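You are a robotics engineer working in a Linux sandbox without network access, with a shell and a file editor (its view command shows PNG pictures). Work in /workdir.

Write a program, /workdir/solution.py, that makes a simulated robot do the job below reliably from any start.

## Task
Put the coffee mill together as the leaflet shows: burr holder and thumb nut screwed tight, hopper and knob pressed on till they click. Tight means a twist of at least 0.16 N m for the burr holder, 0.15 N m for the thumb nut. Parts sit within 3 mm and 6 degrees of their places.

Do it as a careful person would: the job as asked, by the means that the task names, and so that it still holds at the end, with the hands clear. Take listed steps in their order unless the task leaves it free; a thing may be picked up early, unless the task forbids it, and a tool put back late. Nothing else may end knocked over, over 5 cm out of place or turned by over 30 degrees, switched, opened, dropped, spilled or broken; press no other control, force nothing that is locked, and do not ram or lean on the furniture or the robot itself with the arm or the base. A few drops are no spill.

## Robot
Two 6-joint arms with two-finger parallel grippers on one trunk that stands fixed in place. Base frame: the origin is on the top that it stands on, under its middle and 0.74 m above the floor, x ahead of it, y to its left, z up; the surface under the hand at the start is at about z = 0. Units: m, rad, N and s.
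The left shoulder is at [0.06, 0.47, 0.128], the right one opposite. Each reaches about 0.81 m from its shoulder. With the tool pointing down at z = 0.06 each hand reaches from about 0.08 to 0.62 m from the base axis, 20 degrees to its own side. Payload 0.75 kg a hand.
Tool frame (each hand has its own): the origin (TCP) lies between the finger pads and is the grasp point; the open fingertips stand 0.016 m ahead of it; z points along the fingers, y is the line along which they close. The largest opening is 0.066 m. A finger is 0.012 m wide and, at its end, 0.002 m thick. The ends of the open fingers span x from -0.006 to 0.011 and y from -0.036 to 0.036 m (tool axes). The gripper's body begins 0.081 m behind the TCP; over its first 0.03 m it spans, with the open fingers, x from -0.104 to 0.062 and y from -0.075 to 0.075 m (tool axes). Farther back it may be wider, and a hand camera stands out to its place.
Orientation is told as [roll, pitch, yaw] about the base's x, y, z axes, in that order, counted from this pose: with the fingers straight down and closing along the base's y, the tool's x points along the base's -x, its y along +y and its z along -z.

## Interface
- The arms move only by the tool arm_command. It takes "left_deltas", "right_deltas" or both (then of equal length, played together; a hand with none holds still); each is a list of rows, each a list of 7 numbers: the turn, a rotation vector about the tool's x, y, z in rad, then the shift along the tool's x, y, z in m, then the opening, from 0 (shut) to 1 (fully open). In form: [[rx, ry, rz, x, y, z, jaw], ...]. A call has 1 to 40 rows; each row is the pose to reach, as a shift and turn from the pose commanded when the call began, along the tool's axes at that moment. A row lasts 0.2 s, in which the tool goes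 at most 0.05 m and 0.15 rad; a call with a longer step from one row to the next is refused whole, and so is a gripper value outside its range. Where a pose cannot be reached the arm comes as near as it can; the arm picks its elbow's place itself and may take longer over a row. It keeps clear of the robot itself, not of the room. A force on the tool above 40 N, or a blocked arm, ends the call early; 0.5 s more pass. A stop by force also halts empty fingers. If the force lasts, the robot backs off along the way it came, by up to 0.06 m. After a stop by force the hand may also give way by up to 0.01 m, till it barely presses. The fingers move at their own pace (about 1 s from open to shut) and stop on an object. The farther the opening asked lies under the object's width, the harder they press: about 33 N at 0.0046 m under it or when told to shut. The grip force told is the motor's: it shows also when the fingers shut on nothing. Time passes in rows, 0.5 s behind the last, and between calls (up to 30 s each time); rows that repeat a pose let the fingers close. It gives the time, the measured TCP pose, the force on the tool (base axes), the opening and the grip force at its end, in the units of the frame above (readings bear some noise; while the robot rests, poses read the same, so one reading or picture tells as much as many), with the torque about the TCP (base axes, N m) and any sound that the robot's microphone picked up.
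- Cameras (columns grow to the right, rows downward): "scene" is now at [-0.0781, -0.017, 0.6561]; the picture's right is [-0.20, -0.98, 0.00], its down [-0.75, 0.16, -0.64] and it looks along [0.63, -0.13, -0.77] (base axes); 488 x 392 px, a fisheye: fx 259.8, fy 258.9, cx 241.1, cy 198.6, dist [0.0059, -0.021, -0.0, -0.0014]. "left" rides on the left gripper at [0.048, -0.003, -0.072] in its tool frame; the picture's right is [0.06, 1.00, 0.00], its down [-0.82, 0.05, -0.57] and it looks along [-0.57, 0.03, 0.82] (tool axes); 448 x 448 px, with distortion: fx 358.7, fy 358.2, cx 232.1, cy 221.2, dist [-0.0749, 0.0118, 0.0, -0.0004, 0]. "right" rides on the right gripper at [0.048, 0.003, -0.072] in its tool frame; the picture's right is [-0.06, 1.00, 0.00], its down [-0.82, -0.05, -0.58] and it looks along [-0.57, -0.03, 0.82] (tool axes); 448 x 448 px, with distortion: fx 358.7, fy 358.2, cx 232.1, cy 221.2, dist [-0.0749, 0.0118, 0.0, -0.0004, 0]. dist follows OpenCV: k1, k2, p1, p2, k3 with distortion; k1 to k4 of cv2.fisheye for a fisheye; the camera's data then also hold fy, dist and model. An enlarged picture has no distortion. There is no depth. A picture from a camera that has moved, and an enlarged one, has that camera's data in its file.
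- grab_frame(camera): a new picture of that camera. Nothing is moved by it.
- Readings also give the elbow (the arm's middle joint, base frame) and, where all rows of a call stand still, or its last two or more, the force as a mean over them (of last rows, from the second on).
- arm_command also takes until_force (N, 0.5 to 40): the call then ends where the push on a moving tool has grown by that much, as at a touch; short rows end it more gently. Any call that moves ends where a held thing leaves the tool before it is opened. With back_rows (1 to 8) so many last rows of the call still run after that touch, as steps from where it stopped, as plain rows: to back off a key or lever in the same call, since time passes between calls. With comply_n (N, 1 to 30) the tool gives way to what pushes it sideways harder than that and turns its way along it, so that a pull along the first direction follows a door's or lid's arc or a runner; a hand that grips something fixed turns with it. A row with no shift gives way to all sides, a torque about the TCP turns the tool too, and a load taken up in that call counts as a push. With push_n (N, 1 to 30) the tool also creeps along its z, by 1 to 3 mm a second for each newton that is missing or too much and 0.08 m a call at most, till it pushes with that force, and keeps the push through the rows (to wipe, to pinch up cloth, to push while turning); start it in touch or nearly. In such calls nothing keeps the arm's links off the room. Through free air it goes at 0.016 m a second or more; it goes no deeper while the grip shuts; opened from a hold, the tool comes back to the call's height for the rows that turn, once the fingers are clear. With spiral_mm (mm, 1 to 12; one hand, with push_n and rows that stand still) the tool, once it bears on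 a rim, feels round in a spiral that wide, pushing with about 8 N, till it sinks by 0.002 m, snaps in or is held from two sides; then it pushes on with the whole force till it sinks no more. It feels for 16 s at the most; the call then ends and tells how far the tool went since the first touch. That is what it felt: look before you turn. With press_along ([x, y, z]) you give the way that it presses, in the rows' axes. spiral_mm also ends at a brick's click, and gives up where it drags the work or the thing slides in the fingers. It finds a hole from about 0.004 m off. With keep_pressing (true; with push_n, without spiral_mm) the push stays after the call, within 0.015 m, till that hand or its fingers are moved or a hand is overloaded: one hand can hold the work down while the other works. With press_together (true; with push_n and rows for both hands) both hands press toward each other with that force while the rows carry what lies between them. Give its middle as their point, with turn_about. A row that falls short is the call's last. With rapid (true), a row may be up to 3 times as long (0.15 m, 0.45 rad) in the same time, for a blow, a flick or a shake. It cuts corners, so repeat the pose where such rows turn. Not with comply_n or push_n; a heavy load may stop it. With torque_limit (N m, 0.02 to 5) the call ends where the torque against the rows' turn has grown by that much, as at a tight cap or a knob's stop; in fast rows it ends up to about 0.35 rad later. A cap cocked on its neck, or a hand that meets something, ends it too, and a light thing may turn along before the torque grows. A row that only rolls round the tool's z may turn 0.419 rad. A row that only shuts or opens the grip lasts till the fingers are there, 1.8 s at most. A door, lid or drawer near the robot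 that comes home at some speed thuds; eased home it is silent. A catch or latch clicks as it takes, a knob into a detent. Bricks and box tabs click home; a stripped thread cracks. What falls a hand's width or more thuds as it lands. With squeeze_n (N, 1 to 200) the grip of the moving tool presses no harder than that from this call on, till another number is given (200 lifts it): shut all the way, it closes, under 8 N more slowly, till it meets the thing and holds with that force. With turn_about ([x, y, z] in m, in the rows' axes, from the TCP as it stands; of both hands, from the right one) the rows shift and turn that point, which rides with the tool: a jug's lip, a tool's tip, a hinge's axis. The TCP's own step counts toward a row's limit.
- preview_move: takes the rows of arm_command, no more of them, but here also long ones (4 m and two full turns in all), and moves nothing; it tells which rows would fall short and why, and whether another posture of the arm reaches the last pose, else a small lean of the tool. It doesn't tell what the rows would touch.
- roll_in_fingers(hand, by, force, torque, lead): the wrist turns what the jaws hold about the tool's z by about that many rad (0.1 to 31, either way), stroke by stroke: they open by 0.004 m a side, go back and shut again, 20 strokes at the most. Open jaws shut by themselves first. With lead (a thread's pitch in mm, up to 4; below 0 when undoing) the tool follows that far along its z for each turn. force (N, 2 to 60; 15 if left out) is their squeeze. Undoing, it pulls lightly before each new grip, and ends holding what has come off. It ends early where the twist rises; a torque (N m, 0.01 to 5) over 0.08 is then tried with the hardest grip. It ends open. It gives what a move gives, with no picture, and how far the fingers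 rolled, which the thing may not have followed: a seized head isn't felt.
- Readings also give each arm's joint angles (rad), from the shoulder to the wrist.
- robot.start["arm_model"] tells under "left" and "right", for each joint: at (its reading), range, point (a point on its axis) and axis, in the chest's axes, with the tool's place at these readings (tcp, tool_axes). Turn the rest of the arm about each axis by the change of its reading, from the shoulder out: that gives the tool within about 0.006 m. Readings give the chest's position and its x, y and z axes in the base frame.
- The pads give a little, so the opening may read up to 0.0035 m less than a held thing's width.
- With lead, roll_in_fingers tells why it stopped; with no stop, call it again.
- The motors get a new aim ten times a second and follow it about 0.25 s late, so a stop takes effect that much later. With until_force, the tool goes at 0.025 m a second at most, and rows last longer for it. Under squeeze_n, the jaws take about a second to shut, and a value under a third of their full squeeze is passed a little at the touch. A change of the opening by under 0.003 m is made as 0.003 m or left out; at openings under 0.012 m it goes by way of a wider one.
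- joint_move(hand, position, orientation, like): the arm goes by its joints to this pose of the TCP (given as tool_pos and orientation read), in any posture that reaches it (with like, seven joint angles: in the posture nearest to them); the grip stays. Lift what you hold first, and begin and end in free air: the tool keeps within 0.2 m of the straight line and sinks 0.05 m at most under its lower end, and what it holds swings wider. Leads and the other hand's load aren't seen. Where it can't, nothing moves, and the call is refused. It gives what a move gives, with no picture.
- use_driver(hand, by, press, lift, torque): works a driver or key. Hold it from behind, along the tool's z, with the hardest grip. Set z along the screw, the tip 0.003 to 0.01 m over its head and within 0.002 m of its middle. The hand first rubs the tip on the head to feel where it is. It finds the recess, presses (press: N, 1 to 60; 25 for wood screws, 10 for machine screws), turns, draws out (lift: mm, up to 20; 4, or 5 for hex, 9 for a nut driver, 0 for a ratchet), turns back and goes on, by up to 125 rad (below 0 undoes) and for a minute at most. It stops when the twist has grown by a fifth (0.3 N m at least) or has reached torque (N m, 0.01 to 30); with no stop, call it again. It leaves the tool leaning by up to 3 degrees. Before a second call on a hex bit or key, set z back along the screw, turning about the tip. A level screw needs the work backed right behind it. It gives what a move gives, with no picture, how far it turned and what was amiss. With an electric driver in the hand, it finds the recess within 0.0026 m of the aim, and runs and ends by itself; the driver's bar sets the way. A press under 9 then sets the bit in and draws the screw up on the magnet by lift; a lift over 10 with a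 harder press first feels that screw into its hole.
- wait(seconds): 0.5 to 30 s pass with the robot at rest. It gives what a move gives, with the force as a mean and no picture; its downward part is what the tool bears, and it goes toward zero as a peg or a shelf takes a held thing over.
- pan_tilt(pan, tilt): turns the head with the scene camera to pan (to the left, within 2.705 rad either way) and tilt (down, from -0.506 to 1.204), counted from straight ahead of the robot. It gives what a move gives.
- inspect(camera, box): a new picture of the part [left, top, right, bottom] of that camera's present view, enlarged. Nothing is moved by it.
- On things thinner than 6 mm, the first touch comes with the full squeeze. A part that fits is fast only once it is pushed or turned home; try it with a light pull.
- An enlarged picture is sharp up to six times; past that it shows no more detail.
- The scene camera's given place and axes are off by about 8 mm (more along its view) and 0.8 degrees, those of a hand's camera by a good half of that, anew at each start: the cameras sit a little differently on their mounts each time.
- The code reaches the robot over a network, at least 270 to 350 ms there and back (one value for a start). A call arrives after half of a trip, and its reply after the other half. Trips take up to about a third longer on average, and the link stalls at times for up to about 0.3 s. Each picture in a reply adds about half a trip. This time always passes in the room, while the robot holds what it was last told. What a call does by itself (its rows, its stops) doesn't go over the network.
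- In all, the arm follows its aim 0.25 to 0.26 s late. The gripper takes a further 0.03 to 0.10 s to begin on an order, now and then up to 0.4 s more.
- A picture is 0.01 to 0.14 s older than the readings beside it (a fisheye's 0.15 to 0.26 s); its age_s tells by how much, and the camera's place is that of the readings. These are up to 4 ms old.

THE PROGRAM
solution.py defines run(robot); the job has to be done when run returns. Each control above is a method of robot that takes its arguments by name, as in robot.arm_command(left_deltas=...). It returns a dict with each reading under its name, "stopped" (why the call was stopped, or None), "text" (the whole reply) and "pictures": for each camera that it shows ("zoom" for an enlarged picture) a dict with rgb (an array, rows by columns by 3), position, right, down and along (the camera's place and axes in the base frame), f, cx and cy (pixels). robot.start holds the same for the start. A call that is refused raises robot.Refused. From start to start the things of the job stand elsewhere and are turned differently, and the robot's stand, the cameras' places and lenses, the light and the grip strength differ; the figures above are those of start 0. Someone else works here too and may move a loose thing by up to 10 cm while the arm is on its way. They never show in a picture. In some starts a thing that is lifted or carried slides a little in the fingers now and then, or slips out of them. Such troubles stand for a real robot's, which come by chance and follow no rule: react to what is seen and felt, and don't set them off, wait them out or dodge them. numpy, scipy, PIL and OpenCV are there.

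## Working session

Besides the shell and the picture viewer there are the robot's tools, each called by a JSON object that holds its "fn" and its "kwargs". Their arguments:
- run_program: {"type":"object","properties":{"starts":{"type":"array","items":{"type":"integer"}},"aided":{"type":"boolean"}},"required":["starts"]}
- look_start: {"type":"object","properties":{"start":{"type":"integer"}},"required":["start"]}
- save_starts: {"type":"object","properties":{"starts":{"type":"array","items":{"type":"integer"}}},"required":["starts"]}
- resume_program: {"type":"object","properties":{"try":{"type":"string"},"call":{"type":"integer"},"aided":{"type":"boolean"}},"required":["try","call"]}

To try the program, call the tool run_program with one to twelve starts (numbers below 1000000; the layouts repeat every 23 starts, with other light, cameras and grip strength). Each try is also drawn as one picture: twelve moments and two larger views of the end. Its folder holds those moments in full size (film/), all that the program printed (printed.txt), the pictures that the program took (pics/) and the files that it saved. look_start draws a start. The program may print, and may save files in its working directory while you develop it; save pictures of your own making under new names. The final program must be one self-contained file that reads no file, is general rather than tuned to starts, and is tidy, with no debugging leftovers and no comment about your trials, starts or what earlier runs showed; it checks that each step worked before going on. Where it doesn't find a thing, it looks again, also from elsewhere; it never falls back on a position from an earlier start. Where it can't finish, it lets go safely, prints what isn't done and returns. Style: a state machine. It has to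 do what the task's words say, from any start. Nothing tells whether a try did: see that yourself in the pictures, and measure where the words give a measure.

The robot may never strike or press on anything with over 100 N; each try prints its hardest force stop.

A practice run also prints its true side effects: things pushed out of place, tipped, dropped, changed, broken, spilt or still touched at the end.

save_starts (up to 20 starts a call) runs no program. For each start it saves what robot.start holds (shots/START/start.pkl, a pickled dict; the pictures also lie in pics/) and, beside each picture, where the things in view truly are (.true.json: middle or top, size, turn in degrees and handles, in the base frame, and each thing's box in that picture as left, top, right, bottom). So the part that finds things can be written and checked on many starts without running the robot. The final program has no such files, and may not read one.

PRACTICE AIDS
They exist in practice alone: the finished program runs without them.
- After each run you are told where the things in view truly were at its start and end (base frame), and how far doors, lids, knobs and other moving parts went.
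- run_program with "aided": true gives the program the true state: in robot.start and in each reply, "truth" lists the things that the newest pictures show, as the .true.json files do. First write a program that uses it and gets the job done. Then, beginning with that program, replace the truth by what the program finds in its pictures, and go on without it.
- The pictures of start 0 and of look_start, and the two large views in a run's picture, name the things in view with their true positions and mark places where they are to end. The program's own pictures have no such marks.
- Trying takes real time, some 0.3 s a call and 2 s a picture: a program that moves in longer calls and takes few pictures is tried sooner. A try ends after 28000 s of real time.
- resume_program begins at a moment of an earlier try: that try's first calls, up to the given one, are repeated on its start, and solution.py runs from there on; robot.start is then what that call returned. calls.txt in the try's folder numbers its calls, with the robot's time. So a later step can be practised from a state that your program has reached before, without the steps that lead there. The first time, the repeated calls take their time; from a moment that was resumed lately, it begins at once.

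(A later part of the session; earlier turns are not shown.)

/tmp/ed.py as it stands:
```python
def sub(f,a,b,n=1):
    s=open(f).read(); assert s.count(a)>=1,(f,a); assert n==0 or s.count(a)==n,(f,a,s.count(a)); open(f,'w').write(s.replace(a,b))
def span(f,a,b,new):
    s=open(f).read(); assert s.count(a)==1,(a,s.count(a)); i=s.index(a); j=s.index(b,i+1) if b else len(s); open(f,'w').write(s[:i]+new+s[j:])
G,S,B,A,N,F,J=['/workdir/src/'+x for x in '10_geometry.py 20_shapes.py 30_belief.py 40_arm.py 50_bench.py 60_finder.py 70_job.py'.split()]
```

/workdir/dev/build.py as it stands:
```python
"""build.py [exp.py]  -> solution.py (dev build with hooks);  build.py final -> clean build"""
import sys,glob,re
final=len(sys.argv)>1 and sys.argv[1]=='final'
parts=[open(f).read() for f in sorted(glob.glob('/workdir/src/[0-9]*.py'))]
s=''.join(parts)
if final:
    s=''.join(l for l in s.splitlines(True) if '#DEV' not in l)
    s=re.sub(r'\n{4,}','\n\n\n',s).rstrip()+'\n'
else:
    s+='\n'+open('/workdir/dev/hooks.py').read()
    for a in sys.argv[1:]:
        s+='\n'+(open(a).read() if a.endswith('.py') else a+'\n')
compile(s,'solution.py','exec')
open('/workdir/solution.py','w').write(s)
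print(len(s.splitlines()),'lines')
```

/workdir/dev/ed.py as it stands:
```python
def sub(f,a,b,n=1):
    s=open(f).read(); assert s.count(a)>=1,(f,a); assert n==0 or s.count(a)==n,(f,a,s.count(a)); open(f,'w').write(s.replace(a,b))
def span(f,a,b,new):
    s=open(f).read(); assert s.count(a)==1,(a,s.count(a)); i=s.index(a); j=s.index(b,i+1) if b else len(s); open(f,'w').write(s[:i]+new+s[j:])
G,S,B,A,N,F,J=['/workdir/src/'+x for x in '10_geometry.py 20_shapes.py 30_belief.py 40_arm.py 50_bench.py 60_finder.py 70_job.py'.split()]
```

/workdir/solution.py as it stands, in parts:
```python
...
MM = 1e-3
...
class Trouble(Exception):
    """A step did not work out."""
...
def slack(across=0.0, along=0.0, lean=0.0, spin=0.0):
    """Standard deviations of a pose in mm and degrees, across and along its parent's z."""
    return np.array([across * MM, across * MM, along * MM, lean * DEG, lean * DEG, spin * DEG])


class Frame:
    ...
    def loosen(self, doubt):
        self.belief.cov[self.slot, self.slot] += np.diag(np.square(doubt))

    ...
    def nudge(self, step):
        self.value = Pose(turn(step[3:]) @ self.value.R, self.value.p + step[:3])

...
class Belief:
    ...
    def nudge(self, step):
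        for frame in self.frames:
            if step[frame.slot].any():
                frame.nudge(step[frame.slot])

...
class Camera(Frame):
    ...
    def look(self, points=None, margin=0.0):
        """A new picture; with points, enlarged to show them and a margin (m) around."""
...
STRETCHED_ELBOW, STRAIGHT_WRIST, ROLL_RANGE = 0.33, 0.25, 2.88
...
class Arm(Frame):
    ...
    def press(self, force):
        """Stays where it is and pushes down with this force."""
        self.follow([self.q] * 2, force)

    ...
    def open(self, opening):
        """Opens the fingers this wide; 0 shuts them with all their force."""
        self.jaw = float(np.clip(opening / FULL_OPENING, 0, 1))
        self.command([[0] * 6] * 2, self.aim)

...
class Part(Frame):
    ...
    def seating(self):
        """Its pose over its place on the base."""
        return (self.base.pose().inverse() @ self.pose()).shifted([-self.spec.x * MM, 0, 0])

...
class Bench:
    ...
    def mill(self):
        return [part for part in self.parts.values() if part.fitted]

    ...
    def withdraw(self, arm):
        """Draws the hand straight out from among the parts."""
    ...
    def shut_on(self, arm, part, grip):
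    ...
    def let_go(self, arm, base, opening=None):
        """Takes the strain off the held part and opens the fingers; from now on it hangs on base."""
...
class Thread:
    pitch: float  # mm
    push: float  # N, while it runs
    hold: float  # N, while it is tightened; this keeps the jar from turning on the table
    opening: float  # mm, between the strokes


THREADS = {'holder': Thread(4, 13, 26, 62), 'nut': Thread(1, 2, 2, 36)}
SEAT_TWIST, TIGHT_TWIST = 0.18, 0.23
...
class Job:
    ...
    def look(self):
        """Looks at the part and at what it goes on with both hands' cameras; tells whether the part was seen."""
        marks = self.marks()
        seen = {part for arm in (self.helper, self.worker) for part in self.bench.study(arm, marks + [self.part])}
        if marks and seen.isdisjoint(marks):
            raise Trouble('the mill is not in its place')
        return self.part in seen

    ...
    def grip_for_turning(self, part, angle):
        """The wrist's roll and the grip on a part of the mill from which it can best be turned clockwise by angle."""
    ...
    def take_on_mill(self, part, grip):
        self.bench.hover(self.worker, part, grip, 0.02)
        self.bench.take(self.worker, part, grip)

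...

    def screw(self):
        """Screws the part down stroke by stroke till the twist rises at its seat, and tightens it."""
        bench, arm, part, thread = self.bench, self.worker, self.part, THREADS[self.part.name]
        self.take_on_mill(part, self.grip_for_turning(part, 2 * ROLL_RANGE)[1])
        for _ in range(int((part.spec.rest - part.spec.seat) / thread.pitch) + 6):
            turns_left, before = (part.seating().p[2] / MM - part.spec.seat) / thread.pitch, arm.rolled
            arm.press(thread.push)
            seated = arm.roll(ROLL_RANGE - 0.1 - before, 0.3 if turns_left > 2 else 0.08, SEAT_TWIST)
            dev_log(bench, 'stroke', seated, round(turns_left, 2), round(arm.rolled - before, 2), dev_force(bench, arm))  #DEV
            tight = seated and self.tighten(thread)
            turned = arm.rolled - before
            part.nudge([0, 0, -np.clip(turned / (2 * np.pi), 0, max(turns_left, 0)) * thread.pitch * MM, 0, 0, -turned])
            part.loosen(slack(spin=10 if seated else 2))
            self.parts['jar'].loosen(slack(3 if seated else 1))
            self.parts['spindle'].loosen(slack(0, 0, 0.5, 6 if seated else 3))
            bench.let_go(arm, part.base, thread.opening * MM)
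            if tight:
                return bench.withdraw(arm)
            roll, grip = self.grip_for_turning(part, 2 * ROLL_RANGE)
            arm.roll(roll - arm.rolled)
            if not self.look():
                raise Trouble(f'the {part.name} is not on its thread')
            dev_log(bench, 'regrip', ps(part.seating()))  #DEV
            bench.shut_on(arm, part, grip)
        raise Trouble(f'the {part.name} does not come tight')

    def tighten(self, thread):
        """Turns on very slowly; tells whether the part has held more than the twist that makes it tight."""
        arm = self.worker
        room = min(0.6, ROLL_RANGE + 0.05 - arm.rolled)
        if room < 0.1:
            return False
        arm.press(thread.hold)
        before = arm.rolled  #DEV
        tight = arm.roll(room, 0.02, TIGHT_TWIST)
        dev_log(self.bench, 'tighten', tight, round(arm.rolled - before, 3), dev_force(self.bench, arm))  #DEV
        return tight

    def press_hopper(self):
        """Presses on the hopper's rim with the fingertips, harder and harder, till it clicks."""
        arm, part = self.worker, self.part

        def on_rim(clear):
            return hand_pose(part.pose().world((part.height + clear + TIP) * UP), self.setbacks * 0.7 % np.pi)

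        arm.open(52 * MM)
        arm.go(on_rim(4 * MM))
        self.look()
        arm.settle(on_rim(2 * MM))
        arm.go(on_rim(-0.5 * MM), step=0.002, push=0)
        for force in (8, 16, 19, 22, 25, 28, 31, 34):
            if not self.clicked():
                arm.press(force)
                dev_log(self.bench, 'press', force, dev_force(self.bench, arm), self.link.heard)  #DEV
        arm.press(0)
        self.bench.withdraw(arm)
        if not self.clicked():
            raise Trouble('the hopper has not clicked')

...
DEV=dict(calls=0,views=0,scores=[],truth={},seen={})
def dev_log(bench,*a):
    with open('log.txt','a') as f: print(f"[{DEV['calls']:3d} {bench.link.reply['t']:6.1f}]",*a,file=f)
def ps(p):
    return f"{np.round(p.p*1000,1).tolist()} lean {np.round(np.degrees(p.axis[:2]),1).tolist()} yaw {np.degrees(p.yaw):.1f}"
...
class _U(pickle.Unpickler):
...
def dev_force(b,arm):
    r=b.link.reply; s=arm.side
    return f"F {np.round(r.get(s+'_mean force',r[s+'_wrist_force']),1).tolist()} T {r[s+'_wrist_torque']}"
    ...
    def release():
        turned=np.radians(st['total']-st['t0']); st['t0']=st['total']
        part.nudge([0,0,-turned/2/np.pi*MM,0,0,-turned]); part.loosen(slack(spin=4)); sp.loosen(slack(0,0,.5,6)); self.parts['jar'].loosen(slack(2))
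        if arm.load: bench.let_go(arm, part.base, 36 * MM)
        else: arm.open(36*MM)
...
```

```bash
cd /workdir; for s in 0 1 2 3 5 7 10 11; do echo == $s; grep PROBE runs/049_start$s/log.txt | grep -v "PROBE stroke\|gripped" | cut -c1-420; done
```

```text
== 0
[416  866.7] PROBE placed fast /workdir/runs/049_start0 -42.0 [0.169, -0.002, 0.162]
[517 1058.9] PROBE approach fast False rolled 93.1 T 0.16 over6 102 n-c 0 c-s 6 crank -111 tilts 1 1 1 nut [0.168, -0.002, 0.155] sp 0.118
[530 1080.0] PROBE plain True went 4.2 rolled -21.8 T 0.10 over6 103 n-c -1 c-s 6 crank -112 tilts 1 1 0 nut [0.171, -0.001, 0.156] sp 0.119
[543 1101.9] PROBE push True went 7.1 rolled -20.1 T 0.02 over6 103 n-c 0 c-s 5 crank -115 tilts 1 1 0 nut [0.172, 0.0, 0.155] sp 0.118
[555 1123.2] PROBE pull True went 10.5 rolled -14.6 T 0.06 over6 103 n-c -1 c-s 6 crank -119 tilts 1 1 2 nut [0.174, -0.002, 0.159] sp 0.122
[569 1148.6] PROBE tilt True went 14.3 rolled -14.0 T 0.01 over6 103 n-c -1 c-s 6 crank -119 tilts 1 1 0 nut [0.173, 0.0, 0.155] sp 0.118
[572 1154.1] PROBE helper width 0.0175
[582 1172.7] PROBE lift True went 9.0 rolled -24.0 T 0.06 over6 103 n-c 0 c-s 5 crank -112 tilts 1 1 1 nut [0.167, 0.001, 0.156] sp 0.119
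[587 1181.3] PROBE helper width 0.0171
[597 1198.1] PROBE sink True went 4.2 rolled -25.4 T 0.05 over6 103 n-c -1 c-s 6 crank -111 tilts 2 2 1 nut [0.167, 0.0, 0.156] sp 0.118
[610 1224.3] PROBE riftext ['fingers rolled: 0.506', 'strokes: 1']
[612 1225.4] PROBE rif None went 28.6 rolled 2.0 T 0.00 over6 102 n-c 0 c-s 6 crank -120 tilts 1 1 0 nut [0.169, 0.0, 0.155] sp 0.118
== 1
[374  793.8] PROBE placed fast /workdir/runs/049_start1 258.0 [0.162, -0.002, 0.161]
[474 1005.2] PROBE approach fast False rolled 91.2 T 0.25 over6 102 n-c 0 c-s 6 crank 90 tilts 1 1 1 nut [0.157, -0.002, 0.156] sp 0.118
[486 1032.2] PROBE plain False went 19.1 rolled -11.2 T 0.24 over6 102 n-c 0 c-s 6 crank 91 tilts 1 1 1 nut [0.157, -0.001, 0.155] sp 0.118
[497 1053.9] PROBE push False went 18.9 rolled -10.3 T 0.27 over6 103 n-c 0 c-s 5 crank 91 tilts 0 1 0 nut [0.157, -0.003, 0.155] sp 0.118
[510 1078.5] PROBE pull False went 18.9 rolled -8.1 T 0.25 over6 102 n-c 0 c-s 6 crank 89 tilts 2 2 2 nut [0.155, -0.002, 0.156] sp 0.119
[521 1102.8] PROBE tilt False went 18.8 rolled -8.2 T 0.21 over6 103 n-c 0 c-s 5 crank 89 tilts 2 2 0 nut [0.154, -0.004, 0.155] sp 0.118
[524 1108.2] PROBE helper width 0.0182
[534 1132.1] PROBE lift False went 18.6 rolled -15.2 T 0.26 over6 102 n-c 0 c-s 6 crank 97 tilts 0 0 0 nut [0.156, -0.004, 0.155] sp 0.118
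[539 1140.7] PROBE helper width 0.0179
[549 1161.8] PROBE sink True went 13.4 rolled -13.9 T 0.01 over6 102 n-c 0 c-s 6 crank 96 tilts 0 0 0 nut [0.155, -0.004, 0.155] sp 0.118
[561 1195.4] PROBE riftext ['fingers rolled: 0.506', 'strokes: 2']
[563 1196.4] PROBE rif None went 1.5 rolled -26.8 T 0.01 over6 102 n-c 0 c-s 6 crank 89 tilts 1 1 0 nut [0.155, -0.004, 0.155] sp 0.118
== 2
[333  677.3] PROBE placed rif /workdir/runs/049_start2 79.0 [0.162, 0.001, 0.162]
[431  921.0] PROBE riftext ['fingers rolled: 3.56', 'strokes: 4', 'stopped: the twist at the wrist rose to the torque asked for']
[433  922.0] PROBE approach rif rolled 44.0 T 0.00 over6 74 n-c -1 c-s 6 crank -110 tilts 1 1 0 nut [0.163, 0.001, 0.155] sp 0.118
[445  947.1] PROBE plain True went 13.7 rolled -14.6 T 0.00 over6 73 n-c 0 c-s 6 crank -114 tilts 1 1 1 nut [0.166, 0.0, 0.156] sp 0.118
[456  968.1] PROBE push True went 13.4 rolled -14.0 T 0.03 over6 73 n-c 0 c-s 6 crank -115 tilts 0 1 0 nut [0.166, 0.001, 0.155] sp 0.118
[467  991.0] PROBE pull False went 18.7 rolled -6.1 T 0.31 over6 74 n-c -1 c-s 6 crank -120 tilts 0 0 3 nut [0.169, -0.002, 0.158] sp 0.121
[479 1016.6] PROBE tilt True went 17.9 rolled -9.6 T 0.05 over6 73 n-c 0 c-s 6 crank -118 tilts 2 2 0 nut [0.167, 0.001, 0.156] sp 0.118
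[482 1022.1] PROBE helper width 0.0175
[494 1043.8] PROBE lift True went 12.6 rolled -21.1 T 0.00 over6 74 n-c 0 c-s 5 crank -111 tilts 0 0 0 nut [0.164, 0.0, 0.155] sp 0.118
[499 1052.4] PROBE helper width 0.0171
[510 1070.5] PROBE sink True went 5.0 rolled -21.6 T 0.03 over6 74 n-c 0 c-s 5 crank -110 tilts 1 1 0 nut [0.164, 0.0, 0.155] sp 0.118
[520 1092.1] PROBE riftext ['fingers rolled: 0.506', 'strokes: 1']
[522 1093.1] PROBE rif None went 28.7 rolled 1.8 T 0.01 over6 74 n-c 0 c-s 5 crank -117 tilts 1 1 0 nut [0.164, -0.001, 0.156] sp 0.118
== 3
[356  694.1] PROBE placed rif /workdir/runs/049_start3 48.0 [0.162, 0.003, 0.162]
[456  909.0] PROBE riftext ['fingers rolled: 3.194', 'strokes: 4', 'stopped: the twist at the wrist rose to the torque asked for']
[458  910.1] PROBE approach rif rolled 6.8 T 0.01 over6 100 n-c 3 c-s 5 crank -112 tilts 1 1 0 nut [0.163, 0.003, 0.156] sp 0.118
[469  929.5] PROBE plain True went 9.8 rolled -17.2 T 0.06 over6 103 n-c -1 c-s 6 crank -114 tilts 1 1 1 nut [0.166, 0.003, 0.155] sp 0.118
[481  951.4] PROBE push True went 10.6 rolled -17.5 T 0.00 over6 102 n-c 0 c-s 6 crank -115 tilts 0 0 0 nut [0.165, 0.004, 0.155] sp 0.118
[493  974.7] PROBE pull True went 14.5 rolled -12.0 T 0.00 over6 102 n-c 0 c-s 6 crank -120 tilts 0 0 2 nut [0.168, 0.002, 0.157] sp 0.12
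[505  996.6] PROBE tilt True went 10.0 rolled -13.4 T 0.01 over6 103 n-c 0 c-s 5 crank -119 tilts 2 2 0 nut [0.167, 0.004, 0.155] sp 0.118
[508 1002.1] PROBE helper width 0.0173
[518 1020.3] PROBE lift True went 11.0 rolled -22.4 T 0.04 over6 102 n-c 0 c-s 6 crank -112 tilts 1 1 0 nut [0.164, 0.005, 0.155] sp 0.118
[523 1029.0] PROBE helper width 0.0173
[535 1049.5] PROBE sink True went 6.6 rolled -22.8 T 0.06 over6 103 n-c 0 c-s 5 crank -112 tilts 1 1 0 nut [0.163, 0.003, 0.155] sp 0.118
[548 1084.6] PROBE riftext ['fingers rolled: 0.157', 'strokes: 2', 'stopped: the twist at the wrist rose to the torque asked for']
[550 1085.7] PROBE rif None went 22.8 rolled -6.7 T 0.01 over6 103 n-c 0 c-s 5 crank -118 tilts 1 1 0 nut [0.164, 0.003, 0.155] sp 0.118
== 5
[381  794.2] PROBE placed push /workdir/runs/049_start5 -12.0 [0.158, -0.001, 0.162]
[486 1007.3] PROBE approach push True rolled 69.0 T -0.02 over6 75 n-c -3 c-s 6 crank -111 tilts 1 1 0 nut [0.159, -0.003, 0.156] sp 0.118
[497 1030.0] PROBE plain False went 19.1 rolled -5.9 T 0.18 over6 87 n-c -15 c-s 6 crank -117 tilts 1 1 1 nut [0.162, -0.003, 0.156] sp 0.119
[509 1053.3] PROBE plain False went 19.5 rolled -7.8 T 0.12 over6 89 n-c 13 c-s 6 crank -117 tilts 2 2 1 nut [0.162, -0.005, 0.156] sp 0.118
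[521 1078.9] PROBE push False went 19.5 rolled -11.3 T 0.08 over6 92 n-c 11 c-s 5 crank -116 tilts 1 1 0 nut [0.161, -0.002, 0.155] sp 0.118
[534 1104.7] PROBE pull False went 19.4 rolled -6.2 T 0.14 over6 96 n-c 5 c-s 7 crank -118 tilts 1 1 1 nut [0.164, -0.004, 0.159] sp 0.122
[546 1126.7] PROBE pull True went 8.2 rolled -17.3 T 0.09 over6 102 n-c 0 c-s 6 crank -117 tilts 1 1 0 nut [0.162, -0.002, 0.158] sp 0.121
[559 1154.2] PROBE pull False went 18.4 rolled -9.7 T 0.27 over6 102 n-c -1 c-s 7 crank -121 tilts 1 1 3 nut [0.164, -0.006, 0.159] sp 0.121
[572 1181.4] PROBE tilt False went 19.0 rolled -8.1 T 0.26 over6 103 n-c -1 c-s 6 crank -120 tilts 2 2 1 nut [0.165, -0.004, 0.155] sp 0.118
[575 1187.0] PROBE helper width 0.0174
[586 1206.8] PROBE lift True went 7.3 rolled -25.7 T 0.07 over6 102 n-c 0 c-s 6 crank -111 tilts 0 0 0 nut [0.16, -0.003, 0.156] sp 0.118
[591 1215.5] PROBE helper width 0.0174
[603 1235.1] PROBE sink True went 3.7 rolled -25.8 T 0.03 over6 102 n-c 0 c-s 6 crank -111 tilts 1 1 0 nut [0.161, -0.003, 0.155] sp 0.118
[613 1265.0] PROBE riftext ['fingers rolled: 0.506', 'strokes: 2']
[615 1266.0] PROBE rif None went 35.5 rolled 6.3 T -0.04 over6 102 n-c 0 c-s 6 crank -118 tilts 1 1 0 nut [0.161, -0.004, 0.155] sp 0.118
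== 7
[359  779.0] PROBE placed grip /workdir/runs/049_start7 -42.0 [0.158, 0.001, 0.162]
[447  945.4] PROBE helper width 0.0174
[461  984.9] PROBE approach grip True rolled 83.1 T 0.02 over6 72 n-c 0 c-s 6 crank -100 tilts 1 1 0 nut [0.158, 0.003, 0.155] sp 0.118
[472 1010.9] PROBE plain False went 19.3 rolled -9.7 T 0.18 over6 80 n-c -8 c-s 6 crank -110 tilts 1 1 0 nut [0.16, 0.002, 0.155] sp 0.118
[484 1037.0] PROBE plain False went 19.2 rolled -9.3 T 0.21 over6 90 n-c 13 c-s 5 crank -111 tilts 1 1 1 nut [0.161, 0.0, 0.155] sp 0.118
[494 1058.7] PROBE plain False went 19.3 rolled -11.1 T 0.10 over6 91 n-c 11 c-s 6 crank -111 tilts 2 2 1 nut [0.162, 0.0, 0.156] sp 0.119
[506 1083.1] PROBE push False went 19.0 rolled -10.5 T 0.26 over6 92 n-c 10 c-s 6 crank -109 tilts 0 0 0 nut [0.16, 0.003, 0.155] sp 0.118
[518 1107.2] PROBE pull False went 19.4 rolled -8.2 T 0.14 over6 94 n-c 8 c-s 6 crank -111 tilts 1 1 1 nut [0.162, 0.0, 0.157] sp 0.12
[530 1132.4] PROBE tilt False went 19.5 rolled -12.1 T 0.12 over6 96 n-c 6 c-s 6 crank -110 tilts 1 1 0 nut [0.161, 0.003, 0.155] sp 0.118
[533 1138.0] PROBE helper width 0.0172
[543 1157.8] PROBE lift False went 19.4 rolled -13.4 T 0.12 over6 98 n-c 4 c-s 6 crank -103 tilts 1 1 0 nut [0.161, 0.001, 0.155] sp 0.118
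[548 1166.5] PROBE helper width 0.0172
[556 1182.9] PROBE sink False went 19.4 rolled -11.4 T 0.12 over6 100 n-c 2 c-s 6 crank -102 tilts 0 0 0 nut [0.161, 0.001, 0.155] sp 0.118
[568 1209.6] PROBE riftext ['fingers rolled: 0.506', 'strokes: 1']
[570 1210.6] PROBE rif None went 28.5 rolled 0.8 T -0.01 over6 101 n-c 1 c-s 6 crank -109 tilts 1 1 0 nut [0.16, 0.001, 0.156] sp 0.118
== 10
[381  756.8] PROBE placed mid /workdir/runs/049_start10 -42.0 [0.161, 0.002, 0.162]
[485  962.1] PROBE approach mid False rolled 93.6 T 0.30 over6 103 n-c -1 c-s 6 crank -112 tilts 1 1 0 nut [0.162, 0.002, 0.155] sp 0.118
[498  981.5] PROBE plain True went 2.1 rolled -25.7 T 0.08 over6 102 n-c 0 c-s 6 crank -113 tilts 1 1 0 nut [0.164, 0.001, 0.155] sp 0.118
[511 1004.3] PROBE push True went 7.8 rolled -18.1 T 0.04 over6 103 n-c -1 c-s 6 crank -115 tilts 1 1 0 nut [0.166, 0.001, 0.155] sp 0.118
[523 1026.9] PROBE pull True went 16.5 rolled -12.4 T 0.05 over6 102 n-c 0 c-s 6 crank -120 tilts 1 1 2 nut [0.168, 0.0, 0.157] sp 0.12
[537 1054.3] PROBE tilt True went 14.5 rolled -12.3 T 0.00 over6 103 n-c 0 c-s 5 crank -120 tilts 2 2 0 nut [0.167, 0.003, 0.156] sp 0.118
[540 1059.7] PROBE helper width 0.0173
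[551 1078.5] PROBE lift True went 7.6 rolled -22.7 T 0.04 over6 103 n-c 0 c-s 5 crank -112 tilts 1 1 2 nut [0.161, 0.004, 0.156] sp 0.119
[556 1087.0] PROBE helper width 0.0173
[568 1107.2] PROBE sink True went 8.7 rolled -23.4 T 0.00 over6 102 n-c 0 c-s 6 crank -111 tilts 2 2 1 nut [0.159, 0.005, 0.156] sp 0.119
[581 1142.1] PROBE riftext ['fingers rolled: 0.506', 'strokes: 2']
[583 1143.2] PROBE rif None went 41.3 rolled 14.8 T 0.00 over6 103 n-c 0 c-s 5 crank -122 tilts 1 1 0 nut [0.164, 0.004, 0.156] sp 0.118
== 11
[564 1082.3] PROBE placed plain /workdir/runs/049_start11 -42.0 [0.161, 0.0, 0.162]
[665 1294.6] PROBE approach plain True rolled 68.6 T 0.03 over6 73 n-c -1 c-s 6 crank -113 tilts 1 1 1 nut [0.162, -0.002, 0.156] sp 0.118
[676 1318.1] PROBE plain False went 18.8 rolled -8.3 T 0.20 over6 83 n-c -11 c-s 6 crank -116 tilts 1 1 0 nut [0.164, -0.001, 0.155] sp 0.118
[688 1344.7] PROBE plain False went 19.4 rolled -6.4 T 0.19 over6 85 n-c -13 c-s 6 crank -117 tilts 1 1 1 nut [0.166, -0.002, 0.156] sp 0.118
[700 1367.8] PROBE push False went 19.7 rolled -9.7 T 0.09 over6 88 n-c 14 c-s 6 crank -115 tilts 0 0 0 nut [0.165, 0.001, 0.155] sp 0.118
[713 1392.7] PROBE pull False went 19.3 rolled -6.2 T 0.14 over6 90 n-c 11 c-s 7 crank -118 tilts 1 1 1 nut [0.167, -0.003, 0.159] sp 0.122
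[726 1418.8] PROBE tilt False went 19.3 rolled -6.9 T 0.27 over6 102 n-c 0 c-s 6 crank -117 tilts 2 2 0 nut [0.167, 0.0, 0.155] sp 0.118
[740 1444.6] PROBE tilt True went 16.0 rolled -13.6 T 0.09 over6 102 n-c 0 c-s 6 crank -118 tilts 2 2 0 nut [0.168, 0.0, 0.156] sp 0.118
[743 1450.2] PROBE helper width 0.0183
[754 1472.9] PROBE lift True went 12.0 rolled -22.2 T 0.05 over6 102 n-c 0 c-s 6 crank -111 tilts 1 1 0 nut [0.165, 0.001, 0.156] sp 0.118
[759 1481.4] PROBE helper width 0.0177
[771 1503.5] PROBE sink True went 8.6 rolled -21.0 T 0.08 over6 102 n-c 0 c-s 6 crank -111 tilts 2 2 0 nut [0.165, -0.002, 0.155] sp 0.118
[784 1530.0] PROBE riftext ['fingers rolled: 0.506', 'strokes: 1']
[786 1531.0] PROBE rif None went 28.6 rolled -0.9 T -0.01 over6 102 n-c 0 c-s 6 crank -117 tilts 1 1 0 nut [0.165, -0.001, 0.156] sp 0.118
```

```bash
cd /workdir && grep -h "heard" runs/049_start*/log.txt | grep -v "heard: None" | sed 's/.*heard://' | sort | uniq -c
python3 - <<'E'
exec(open('dev/ed.py').read())
span(J,'''    def screw(self):''','''    def tighten(self, thread):''','''    def screw(self):
        """Screws the part down stroke by stroke till the twist rises at its seat, and tightens it."""
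        arm, part, thread = self.worker, self.part, THREADS[self.part.name]
        self.take_on_mill(part, self.grip_for_turning(part, 2 * ROLL_RANGE)[1])
        for _ in range(int((part.spec.rest - part.spec.seat) / thread.pitch) + 6):
            if self.stroke(thread):
                break
            self.regrip()
        else:
            raise Trouble(f'the {part.name} does not come tight')
        for angle in thread.last_turns:
            self.regrip()
            arm.press(thread.hold)
            arm.roll(angle, 0.2)
            dev_log(self.bench, 'last turn', arm.width, dev_force(self.bench, arm))  #DEV
            self.release(thread, strained=True)
        self.bench.withdraw(arm)

    def stroke(self, thread):
        """Turns the part as far as the wrist goes, or till it is seated; tells whether it has come tight."""
        arm, part = self.worker, self.part
        turns_left, before = (part.seating().p[2] / MM - part.spec.seat) / thread.pitch, arm.rolled
        arm.press(thread.push)
        seated = arm.roll(ROLL_RANGE - 0.1 - before, 0.3 if turns_left > 2 else 0.08, SEAT_TWIST)
        dev_log(self.bench, 'stroke', seated, round(turns_left, 2), round(arm.rolled - before, 2), dev_force(self.bench, arm))  #DEV
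        tight = seated and self.tighten(thread)
        turned = arm.rolled - before
        part.nudge([0, 0, -np.clip(turned / (2 * np.pi), 0, max(turns_left, 0)) * thread.pitch * MM, 0, 0, -turned])
        self.release(thread, strained=seated)
        return tight

''')
sub(J,'''    def press_hopper(self):''','''    def release(self, thread, strained):
        """Opens the fingers after a stroke; a hard one may have shifted the mill."""
        self.part.loosen(slack(spin=10 if strained else 2))
        self.parts['jar'].loosen(slack(3 if strained else 1))
        self.parts['spindle'].loosen(slack(0, 0, 0.5, 6 if strained else 3))
        self.bench.let_go(self.worker, self.part.base, thread.opening * MM)

    def regrip(self):
        """Turns the open hand back and takes hold for the next stroke."""
        arm, part = self.worker, self.part
        roll, grip = self.grip_for_turning(part, 2 * ROLL_RANGE)
        arm.roll(roll - arm.rolled)
        if not self.look():
            raise Trouble(f'the {part.name} is not on its thread')
        dev_log(self.bench, 'regrip', ps(part.seating()))  #DEV
        self.bench.shut_on(arm, part, grip)

    def press_hopper(self):''')
sub(J,'''    opening: float  # mm, between the strokes
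''','''    opening: float  # mm, between the strokes
    last_turns: tuple = ()  # rad, at the pads' full hold, where rubbing on the part below adds to the twist that is felt
''')
sub(J,"'nut': Thread(1, 2, 2, 36)}","'nut': Thread(1, 2, 2, 36, (0.55, 0.55))}")
E
python3 dev/build.py final && python3 dev/unused.py; awk 'length>120' solution.py; grep -n "class Thread" -A10 solution.py; grep -n "def screw(self)" -A66 solution.py; diff <(sed 's/ *$//' final_044.py) solution.py | wc -l
```

```text
      8  snap
1964 lines
never loaded: ['_', '__matmul__', 'calibrate', 'check', 'examine', 'fasten', 'finish', 'give_up', 'pick', 'prepare', 'recover', 'search', 'set_down']
undefined: ['refusal', 'trouble']
    last_turns: tuple = ()  # rad, at the pads' full hold, where rubbing on the part below adds to the twist that is felt
1466:class Thread:
1467-    pitch: float  # mm
1468-    push: float  # N, while it runs
1469-    hold: float  # N, while it is tightened; this keeps the jar from turning on the table
1470-    opening: float  # mm, between the strokes
1471-    last_turns: tuple = ()  # rad, at the pads' full hold, where rubbing on the part below adds to the twist that is felt
1472-
1473-
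1474-THREADS = {'holder': Thread(4, 13, 26, 62), 'nut': Thread(1, 2, 2, 36, (0.55, 0.55))}
1475-SEAT_TWIST, TIGHT_TWIST = 0.18, 0.23
1476-TOUCH = 18  # N, more than the joints' friction shows
1835:    def screw(self):
1836-        """Screws the part down stroke by stroke till the twist rises at its seat, and tightens it."""
1837-        arm, part, thread = self.worker, self.part, THREADS[self.part.name]
1838-        self.take_on_mill(part, self.grip_for_turning(part, 2 * ROLL_RANGE)[1])
1839-        for _ in range(int((part.spec.rest - part.spec.seat) / thread.pitch) + 6):
1840-            if self.stroke(thread):
1841-                break
1842-            self.regrip()
1843-        else:
1844-            raise Trouble(f'the {part.name} does not come tight')
1845-        for angle in thread.last_turns:
1846-            self.regrip()
1847-            arm.press(thread.hold)
1848-            arm.roll(angle, 0.2)
1849-            self.release(thread, strained=True)
1850-        self.bench.withdraw(arm)
1851-
1852-    def stroke(self, thread):
1853-        """Turns the part as far as the wrist goes, or till it is seated; tells whether it has come tight."""
1854-        arm, part = self.worker, self.part
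1855-        turns_left, before = (part.seating().p[2] / MM - part.spec.seat) / thread.pitch, arm.rolled
1856-        arm.press(thread.push)
1857-        seated = arm.roll(ROLL_RANGE - 0.1 - before, 0.3 if turns_left > 2 else 0.08, SEAT_TWIST)
1858-        tight = seated and self.tighten(thread)
1859-        turned = arm.rolled - before
1860-        part.nudge([0, 0, -np.clip(turned / (2 * np.pi), 0, max(turns_left, 0)) * thread.pitch * MM, 0, 0, -turned])
1861-        self.release(thread, strained=seated)
1862-        return tight
1863-
1864-    def tighten(self, thread):
1865-        """Turns on very slowly; tells whether the part has held more than the twist that makes it tight."""
1866-        arm = self.worker
1867-        room = min(0.6, ROLL_RANGE + 0.05 - arm.rolled)
1868-        if room < 0.1:
1869-            return False
1870-        arm.press(thread.hold)
1871-        tight = arm.roll(room, 0.02, TIGHT_TWIST)
1872-        return tight
1873-
1874-    def release(self, thread, strained):
1875-        """Opens the fingers after a stroke; a hard one may have shifted the mill."""
1876-        self.part.loosen(slack(spin=10 if strained else 2))
1877-        self.parts['jar'].loosen(slack(3 if strained else 1))
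1878-        self.parts['spindle'].loosen(slack(0, 0, 0.5, 6 if strained else 3))
1879-        self.bench.let_go(self.worker, self.part.base, thread.opening * MM)
1880-
1881-    def regrip(self):
1882-        """Turns the open hand back and takes hold for the next stroke."""
1883-        arm, part = self.worker, self.part
1884-        roll, grip = self.grip_for_turning(part, 2 * ROLL_RANGE)
1885-        arm.roll(roll - arm.rolled)
1886-        if not self.look():
1887-            raise Trouble(f'the {part.name} is not on its thread')
1888-        self.bench.shut_on(arm, part, grip)
1889-
1890-    def press_hopper(self):
1891-        """Presses on the hopper's rim with the fingertips, harder and harder, till it clicks."""
1892-        arm, part = self.worker, self.part
1893-
1894-        def on_rim(clear):
1895-            return hand_pose(part.pose().world((part.height + clear + TIP) * UP), self.setbacks * 0.7 % np.pi)
1896-
1897-        arm.open(52 * MM)
1898-        arm.go(on_rim(4 * MM))
1899-        self.look()
1900-        arm.settle(on_rim(2 * MM))
1901-        arm.go(on_rim(-0.5 * MM), step=0.002, push=0)
70
```

```bash
cd /workdir && python3 - <<'E'
exec(open('dev/ed.py').read())
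sub(J,'''    last_turns: tuple = ()  # rad, at the pads' full hold, where rubbing on the part below adds to the twist that is felt
''','''    last_turns: tuple = ()  # rad, till the pads slip: rubbing on the part below adds to the twist that is felt
''')
sub(J,'''        before = arm.rolled  #DEV
        tight = arm.roll(room, 0.02, TIGHT_TWIST)
        dev_log(self.bench, 'tighten', tight, round(arm.rolled - before, 3), dev_force(self.bench, arm))  #DEV
        return tight
''','''        return arm.roll(room, 0.02, TIGHT_TWIST)
''')
E
python3 dev/build.py final && python3 dev/unused.py; awk 'length>120' solution.py; python3 -m pyflakes solution.py 2>&1 | head; grep -n "dev_\|DEV" solution.py; cp solution.py final_050.py; rm -rf src_050; cp -r src src_050; diff final_044.py solution.py
```

```text
1963 lines
never loaded: ['_', '__matmul__', 'calibrate', 'check', 'examine', 'fasten', 'finish', 'give_up', 'pick', 'prepare', 'recover', 'search', 'set_down']
undefined: ['refusal', 'trouble']
python3.13: No module named pyflakes
1470a1471
>     last_turns: tuple = ()  # rad, till the pads slip: rubbing on the part below adds to the twist that is felt
1473c1474
< THREADS = {'holder': Thread(4, 13, 26, 62), 'nut': Thread(1, 2, 2, 36)}
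---
> THREADS = {'holder': Thread(4, 13, 26, 62), 'nut': Thread(1, 2, 2, 36, (0.55, 0.55))}
1836c1837
<         bench, arm, part, thread = self.bench, self.worker, self.part, THREADS[self.part.name]
---
>         arm, part, thread = self.worker, self.part, THREADS[self.part.name]
1839,1856c1840,1862
<             turns_left, before = (part.seating().p[2] / MM - part.spec.seat) / thread.pitch, arm.rolled
<             arm.press(thread.push)
<             seated = arm.roll(ROLL_RANGE - 0.1 - before, 0.3 if turns_left > 2 else 0.08, SEAT_TWIST)
<             tight = seated and self.tighten(thread)
<             turned = arm.rolled - before
<             part.nudge([0, 0, -np.clip(turned / (2 * np.pi), 0, max(turns_left, 0)) * thread.pitch * MM, 0, 0, -turned])
<             part.loosen(slack(spin=10 if seated else 2))
<             self.parts['jar'].loosen(slack(3 if seated else 1))
<             self.parts['spindle'].loosen(slack(0, 0, 0.5, 6 if seated else 3))
<             bench.let_go(arm, part.base, thread.opening * MM)
<             if tight:
<                 return bench.withdraw(arm)
<             roll, grip = self.grip_for_turning(part, 2 * ROLL_RANGE)
<             arm.roll(roll - arm.rolled)
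<             if not self.look():
<                 raise Trouble(f'the {part.name} is not on its thread')
<             bench.shut_on(arm, part, grip)
<         raise Trouble(f'the {part.name} does not come tight')
---
>             if self.stroke(thread):
>                 break
>             self.regrip()
>         else:
>             raise Trouble(f'the {part.name} does not come tight')
>         for angle in thread.last_turns:
>             self.regrip()
>             arm.press(thread.hold)
>             arm.roll(angle, 0.2)
>             self.release(thread, strained=True)
>         self.bench.withdraw(arm)
> 
>     def stroke(self, thread):
>         """Turns the part as far as the wrist goes, or till it is seated; tells whether it has come tight."""
>         arm, part = self.worker, self.part
>         turns_left, before = (part.seating().p[2] / MM - part.spec.seat) / thread.pitch, arm.rolled
>         arm.press(thread.push)
>         seated = arm.roll(ROLL_RANGE - 0.1 - before, 0.3 if turns_left > 2 else 0.08, SEAT_TWIST)
>         tight = seated and self.tighten(thread)
>         turned = arm.rolled - before
>         part.nudge([0, 0, -np.clip(turned / (2 * np.pi), 0, max(turns_left, 0)) * thread.pitch * MM, 0, 0, -turned])
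>         self.release(thread, strained=seated)
>         return tight
1865,1866c1871,1887
<         tight = arm.roll(room, 0.02, TIGHT_TWIST)
<         return tight
---
>         return arm.roll(room, 0.02, TIGHT_TWIST)
> 
>     def release(self, thread, strained):
>         """Opens the fingers after a stroke; a hard one may have shifted the mill."""
>         self.part.loosen(slack(spin=10 if strained else 2))
>         self.parts['jar'].loosen(slack(3 if strained else 1))
>         self.parts['spindle'].loosen(slack(0, 0, 0.5, 6 if strained else 3))
>         self.bench.let_go(self.worker, self.part.base, thread.opening * MM)
> 
>     def regrip(self):
>         """Turns the open hand back and takes hold for the next stroke."""
>         arm, part = self.worker, self.part
>         roll, grip = self.grip_for_turning(part, 2 * ROLL_RANGE)
>         arm.roll(roll - arm.rolled)
>         if not self.look():
>             raise Trouble(f'the {part.name} is not on its thread')
>         self.bench.shut_on(arm, part, grip)
```

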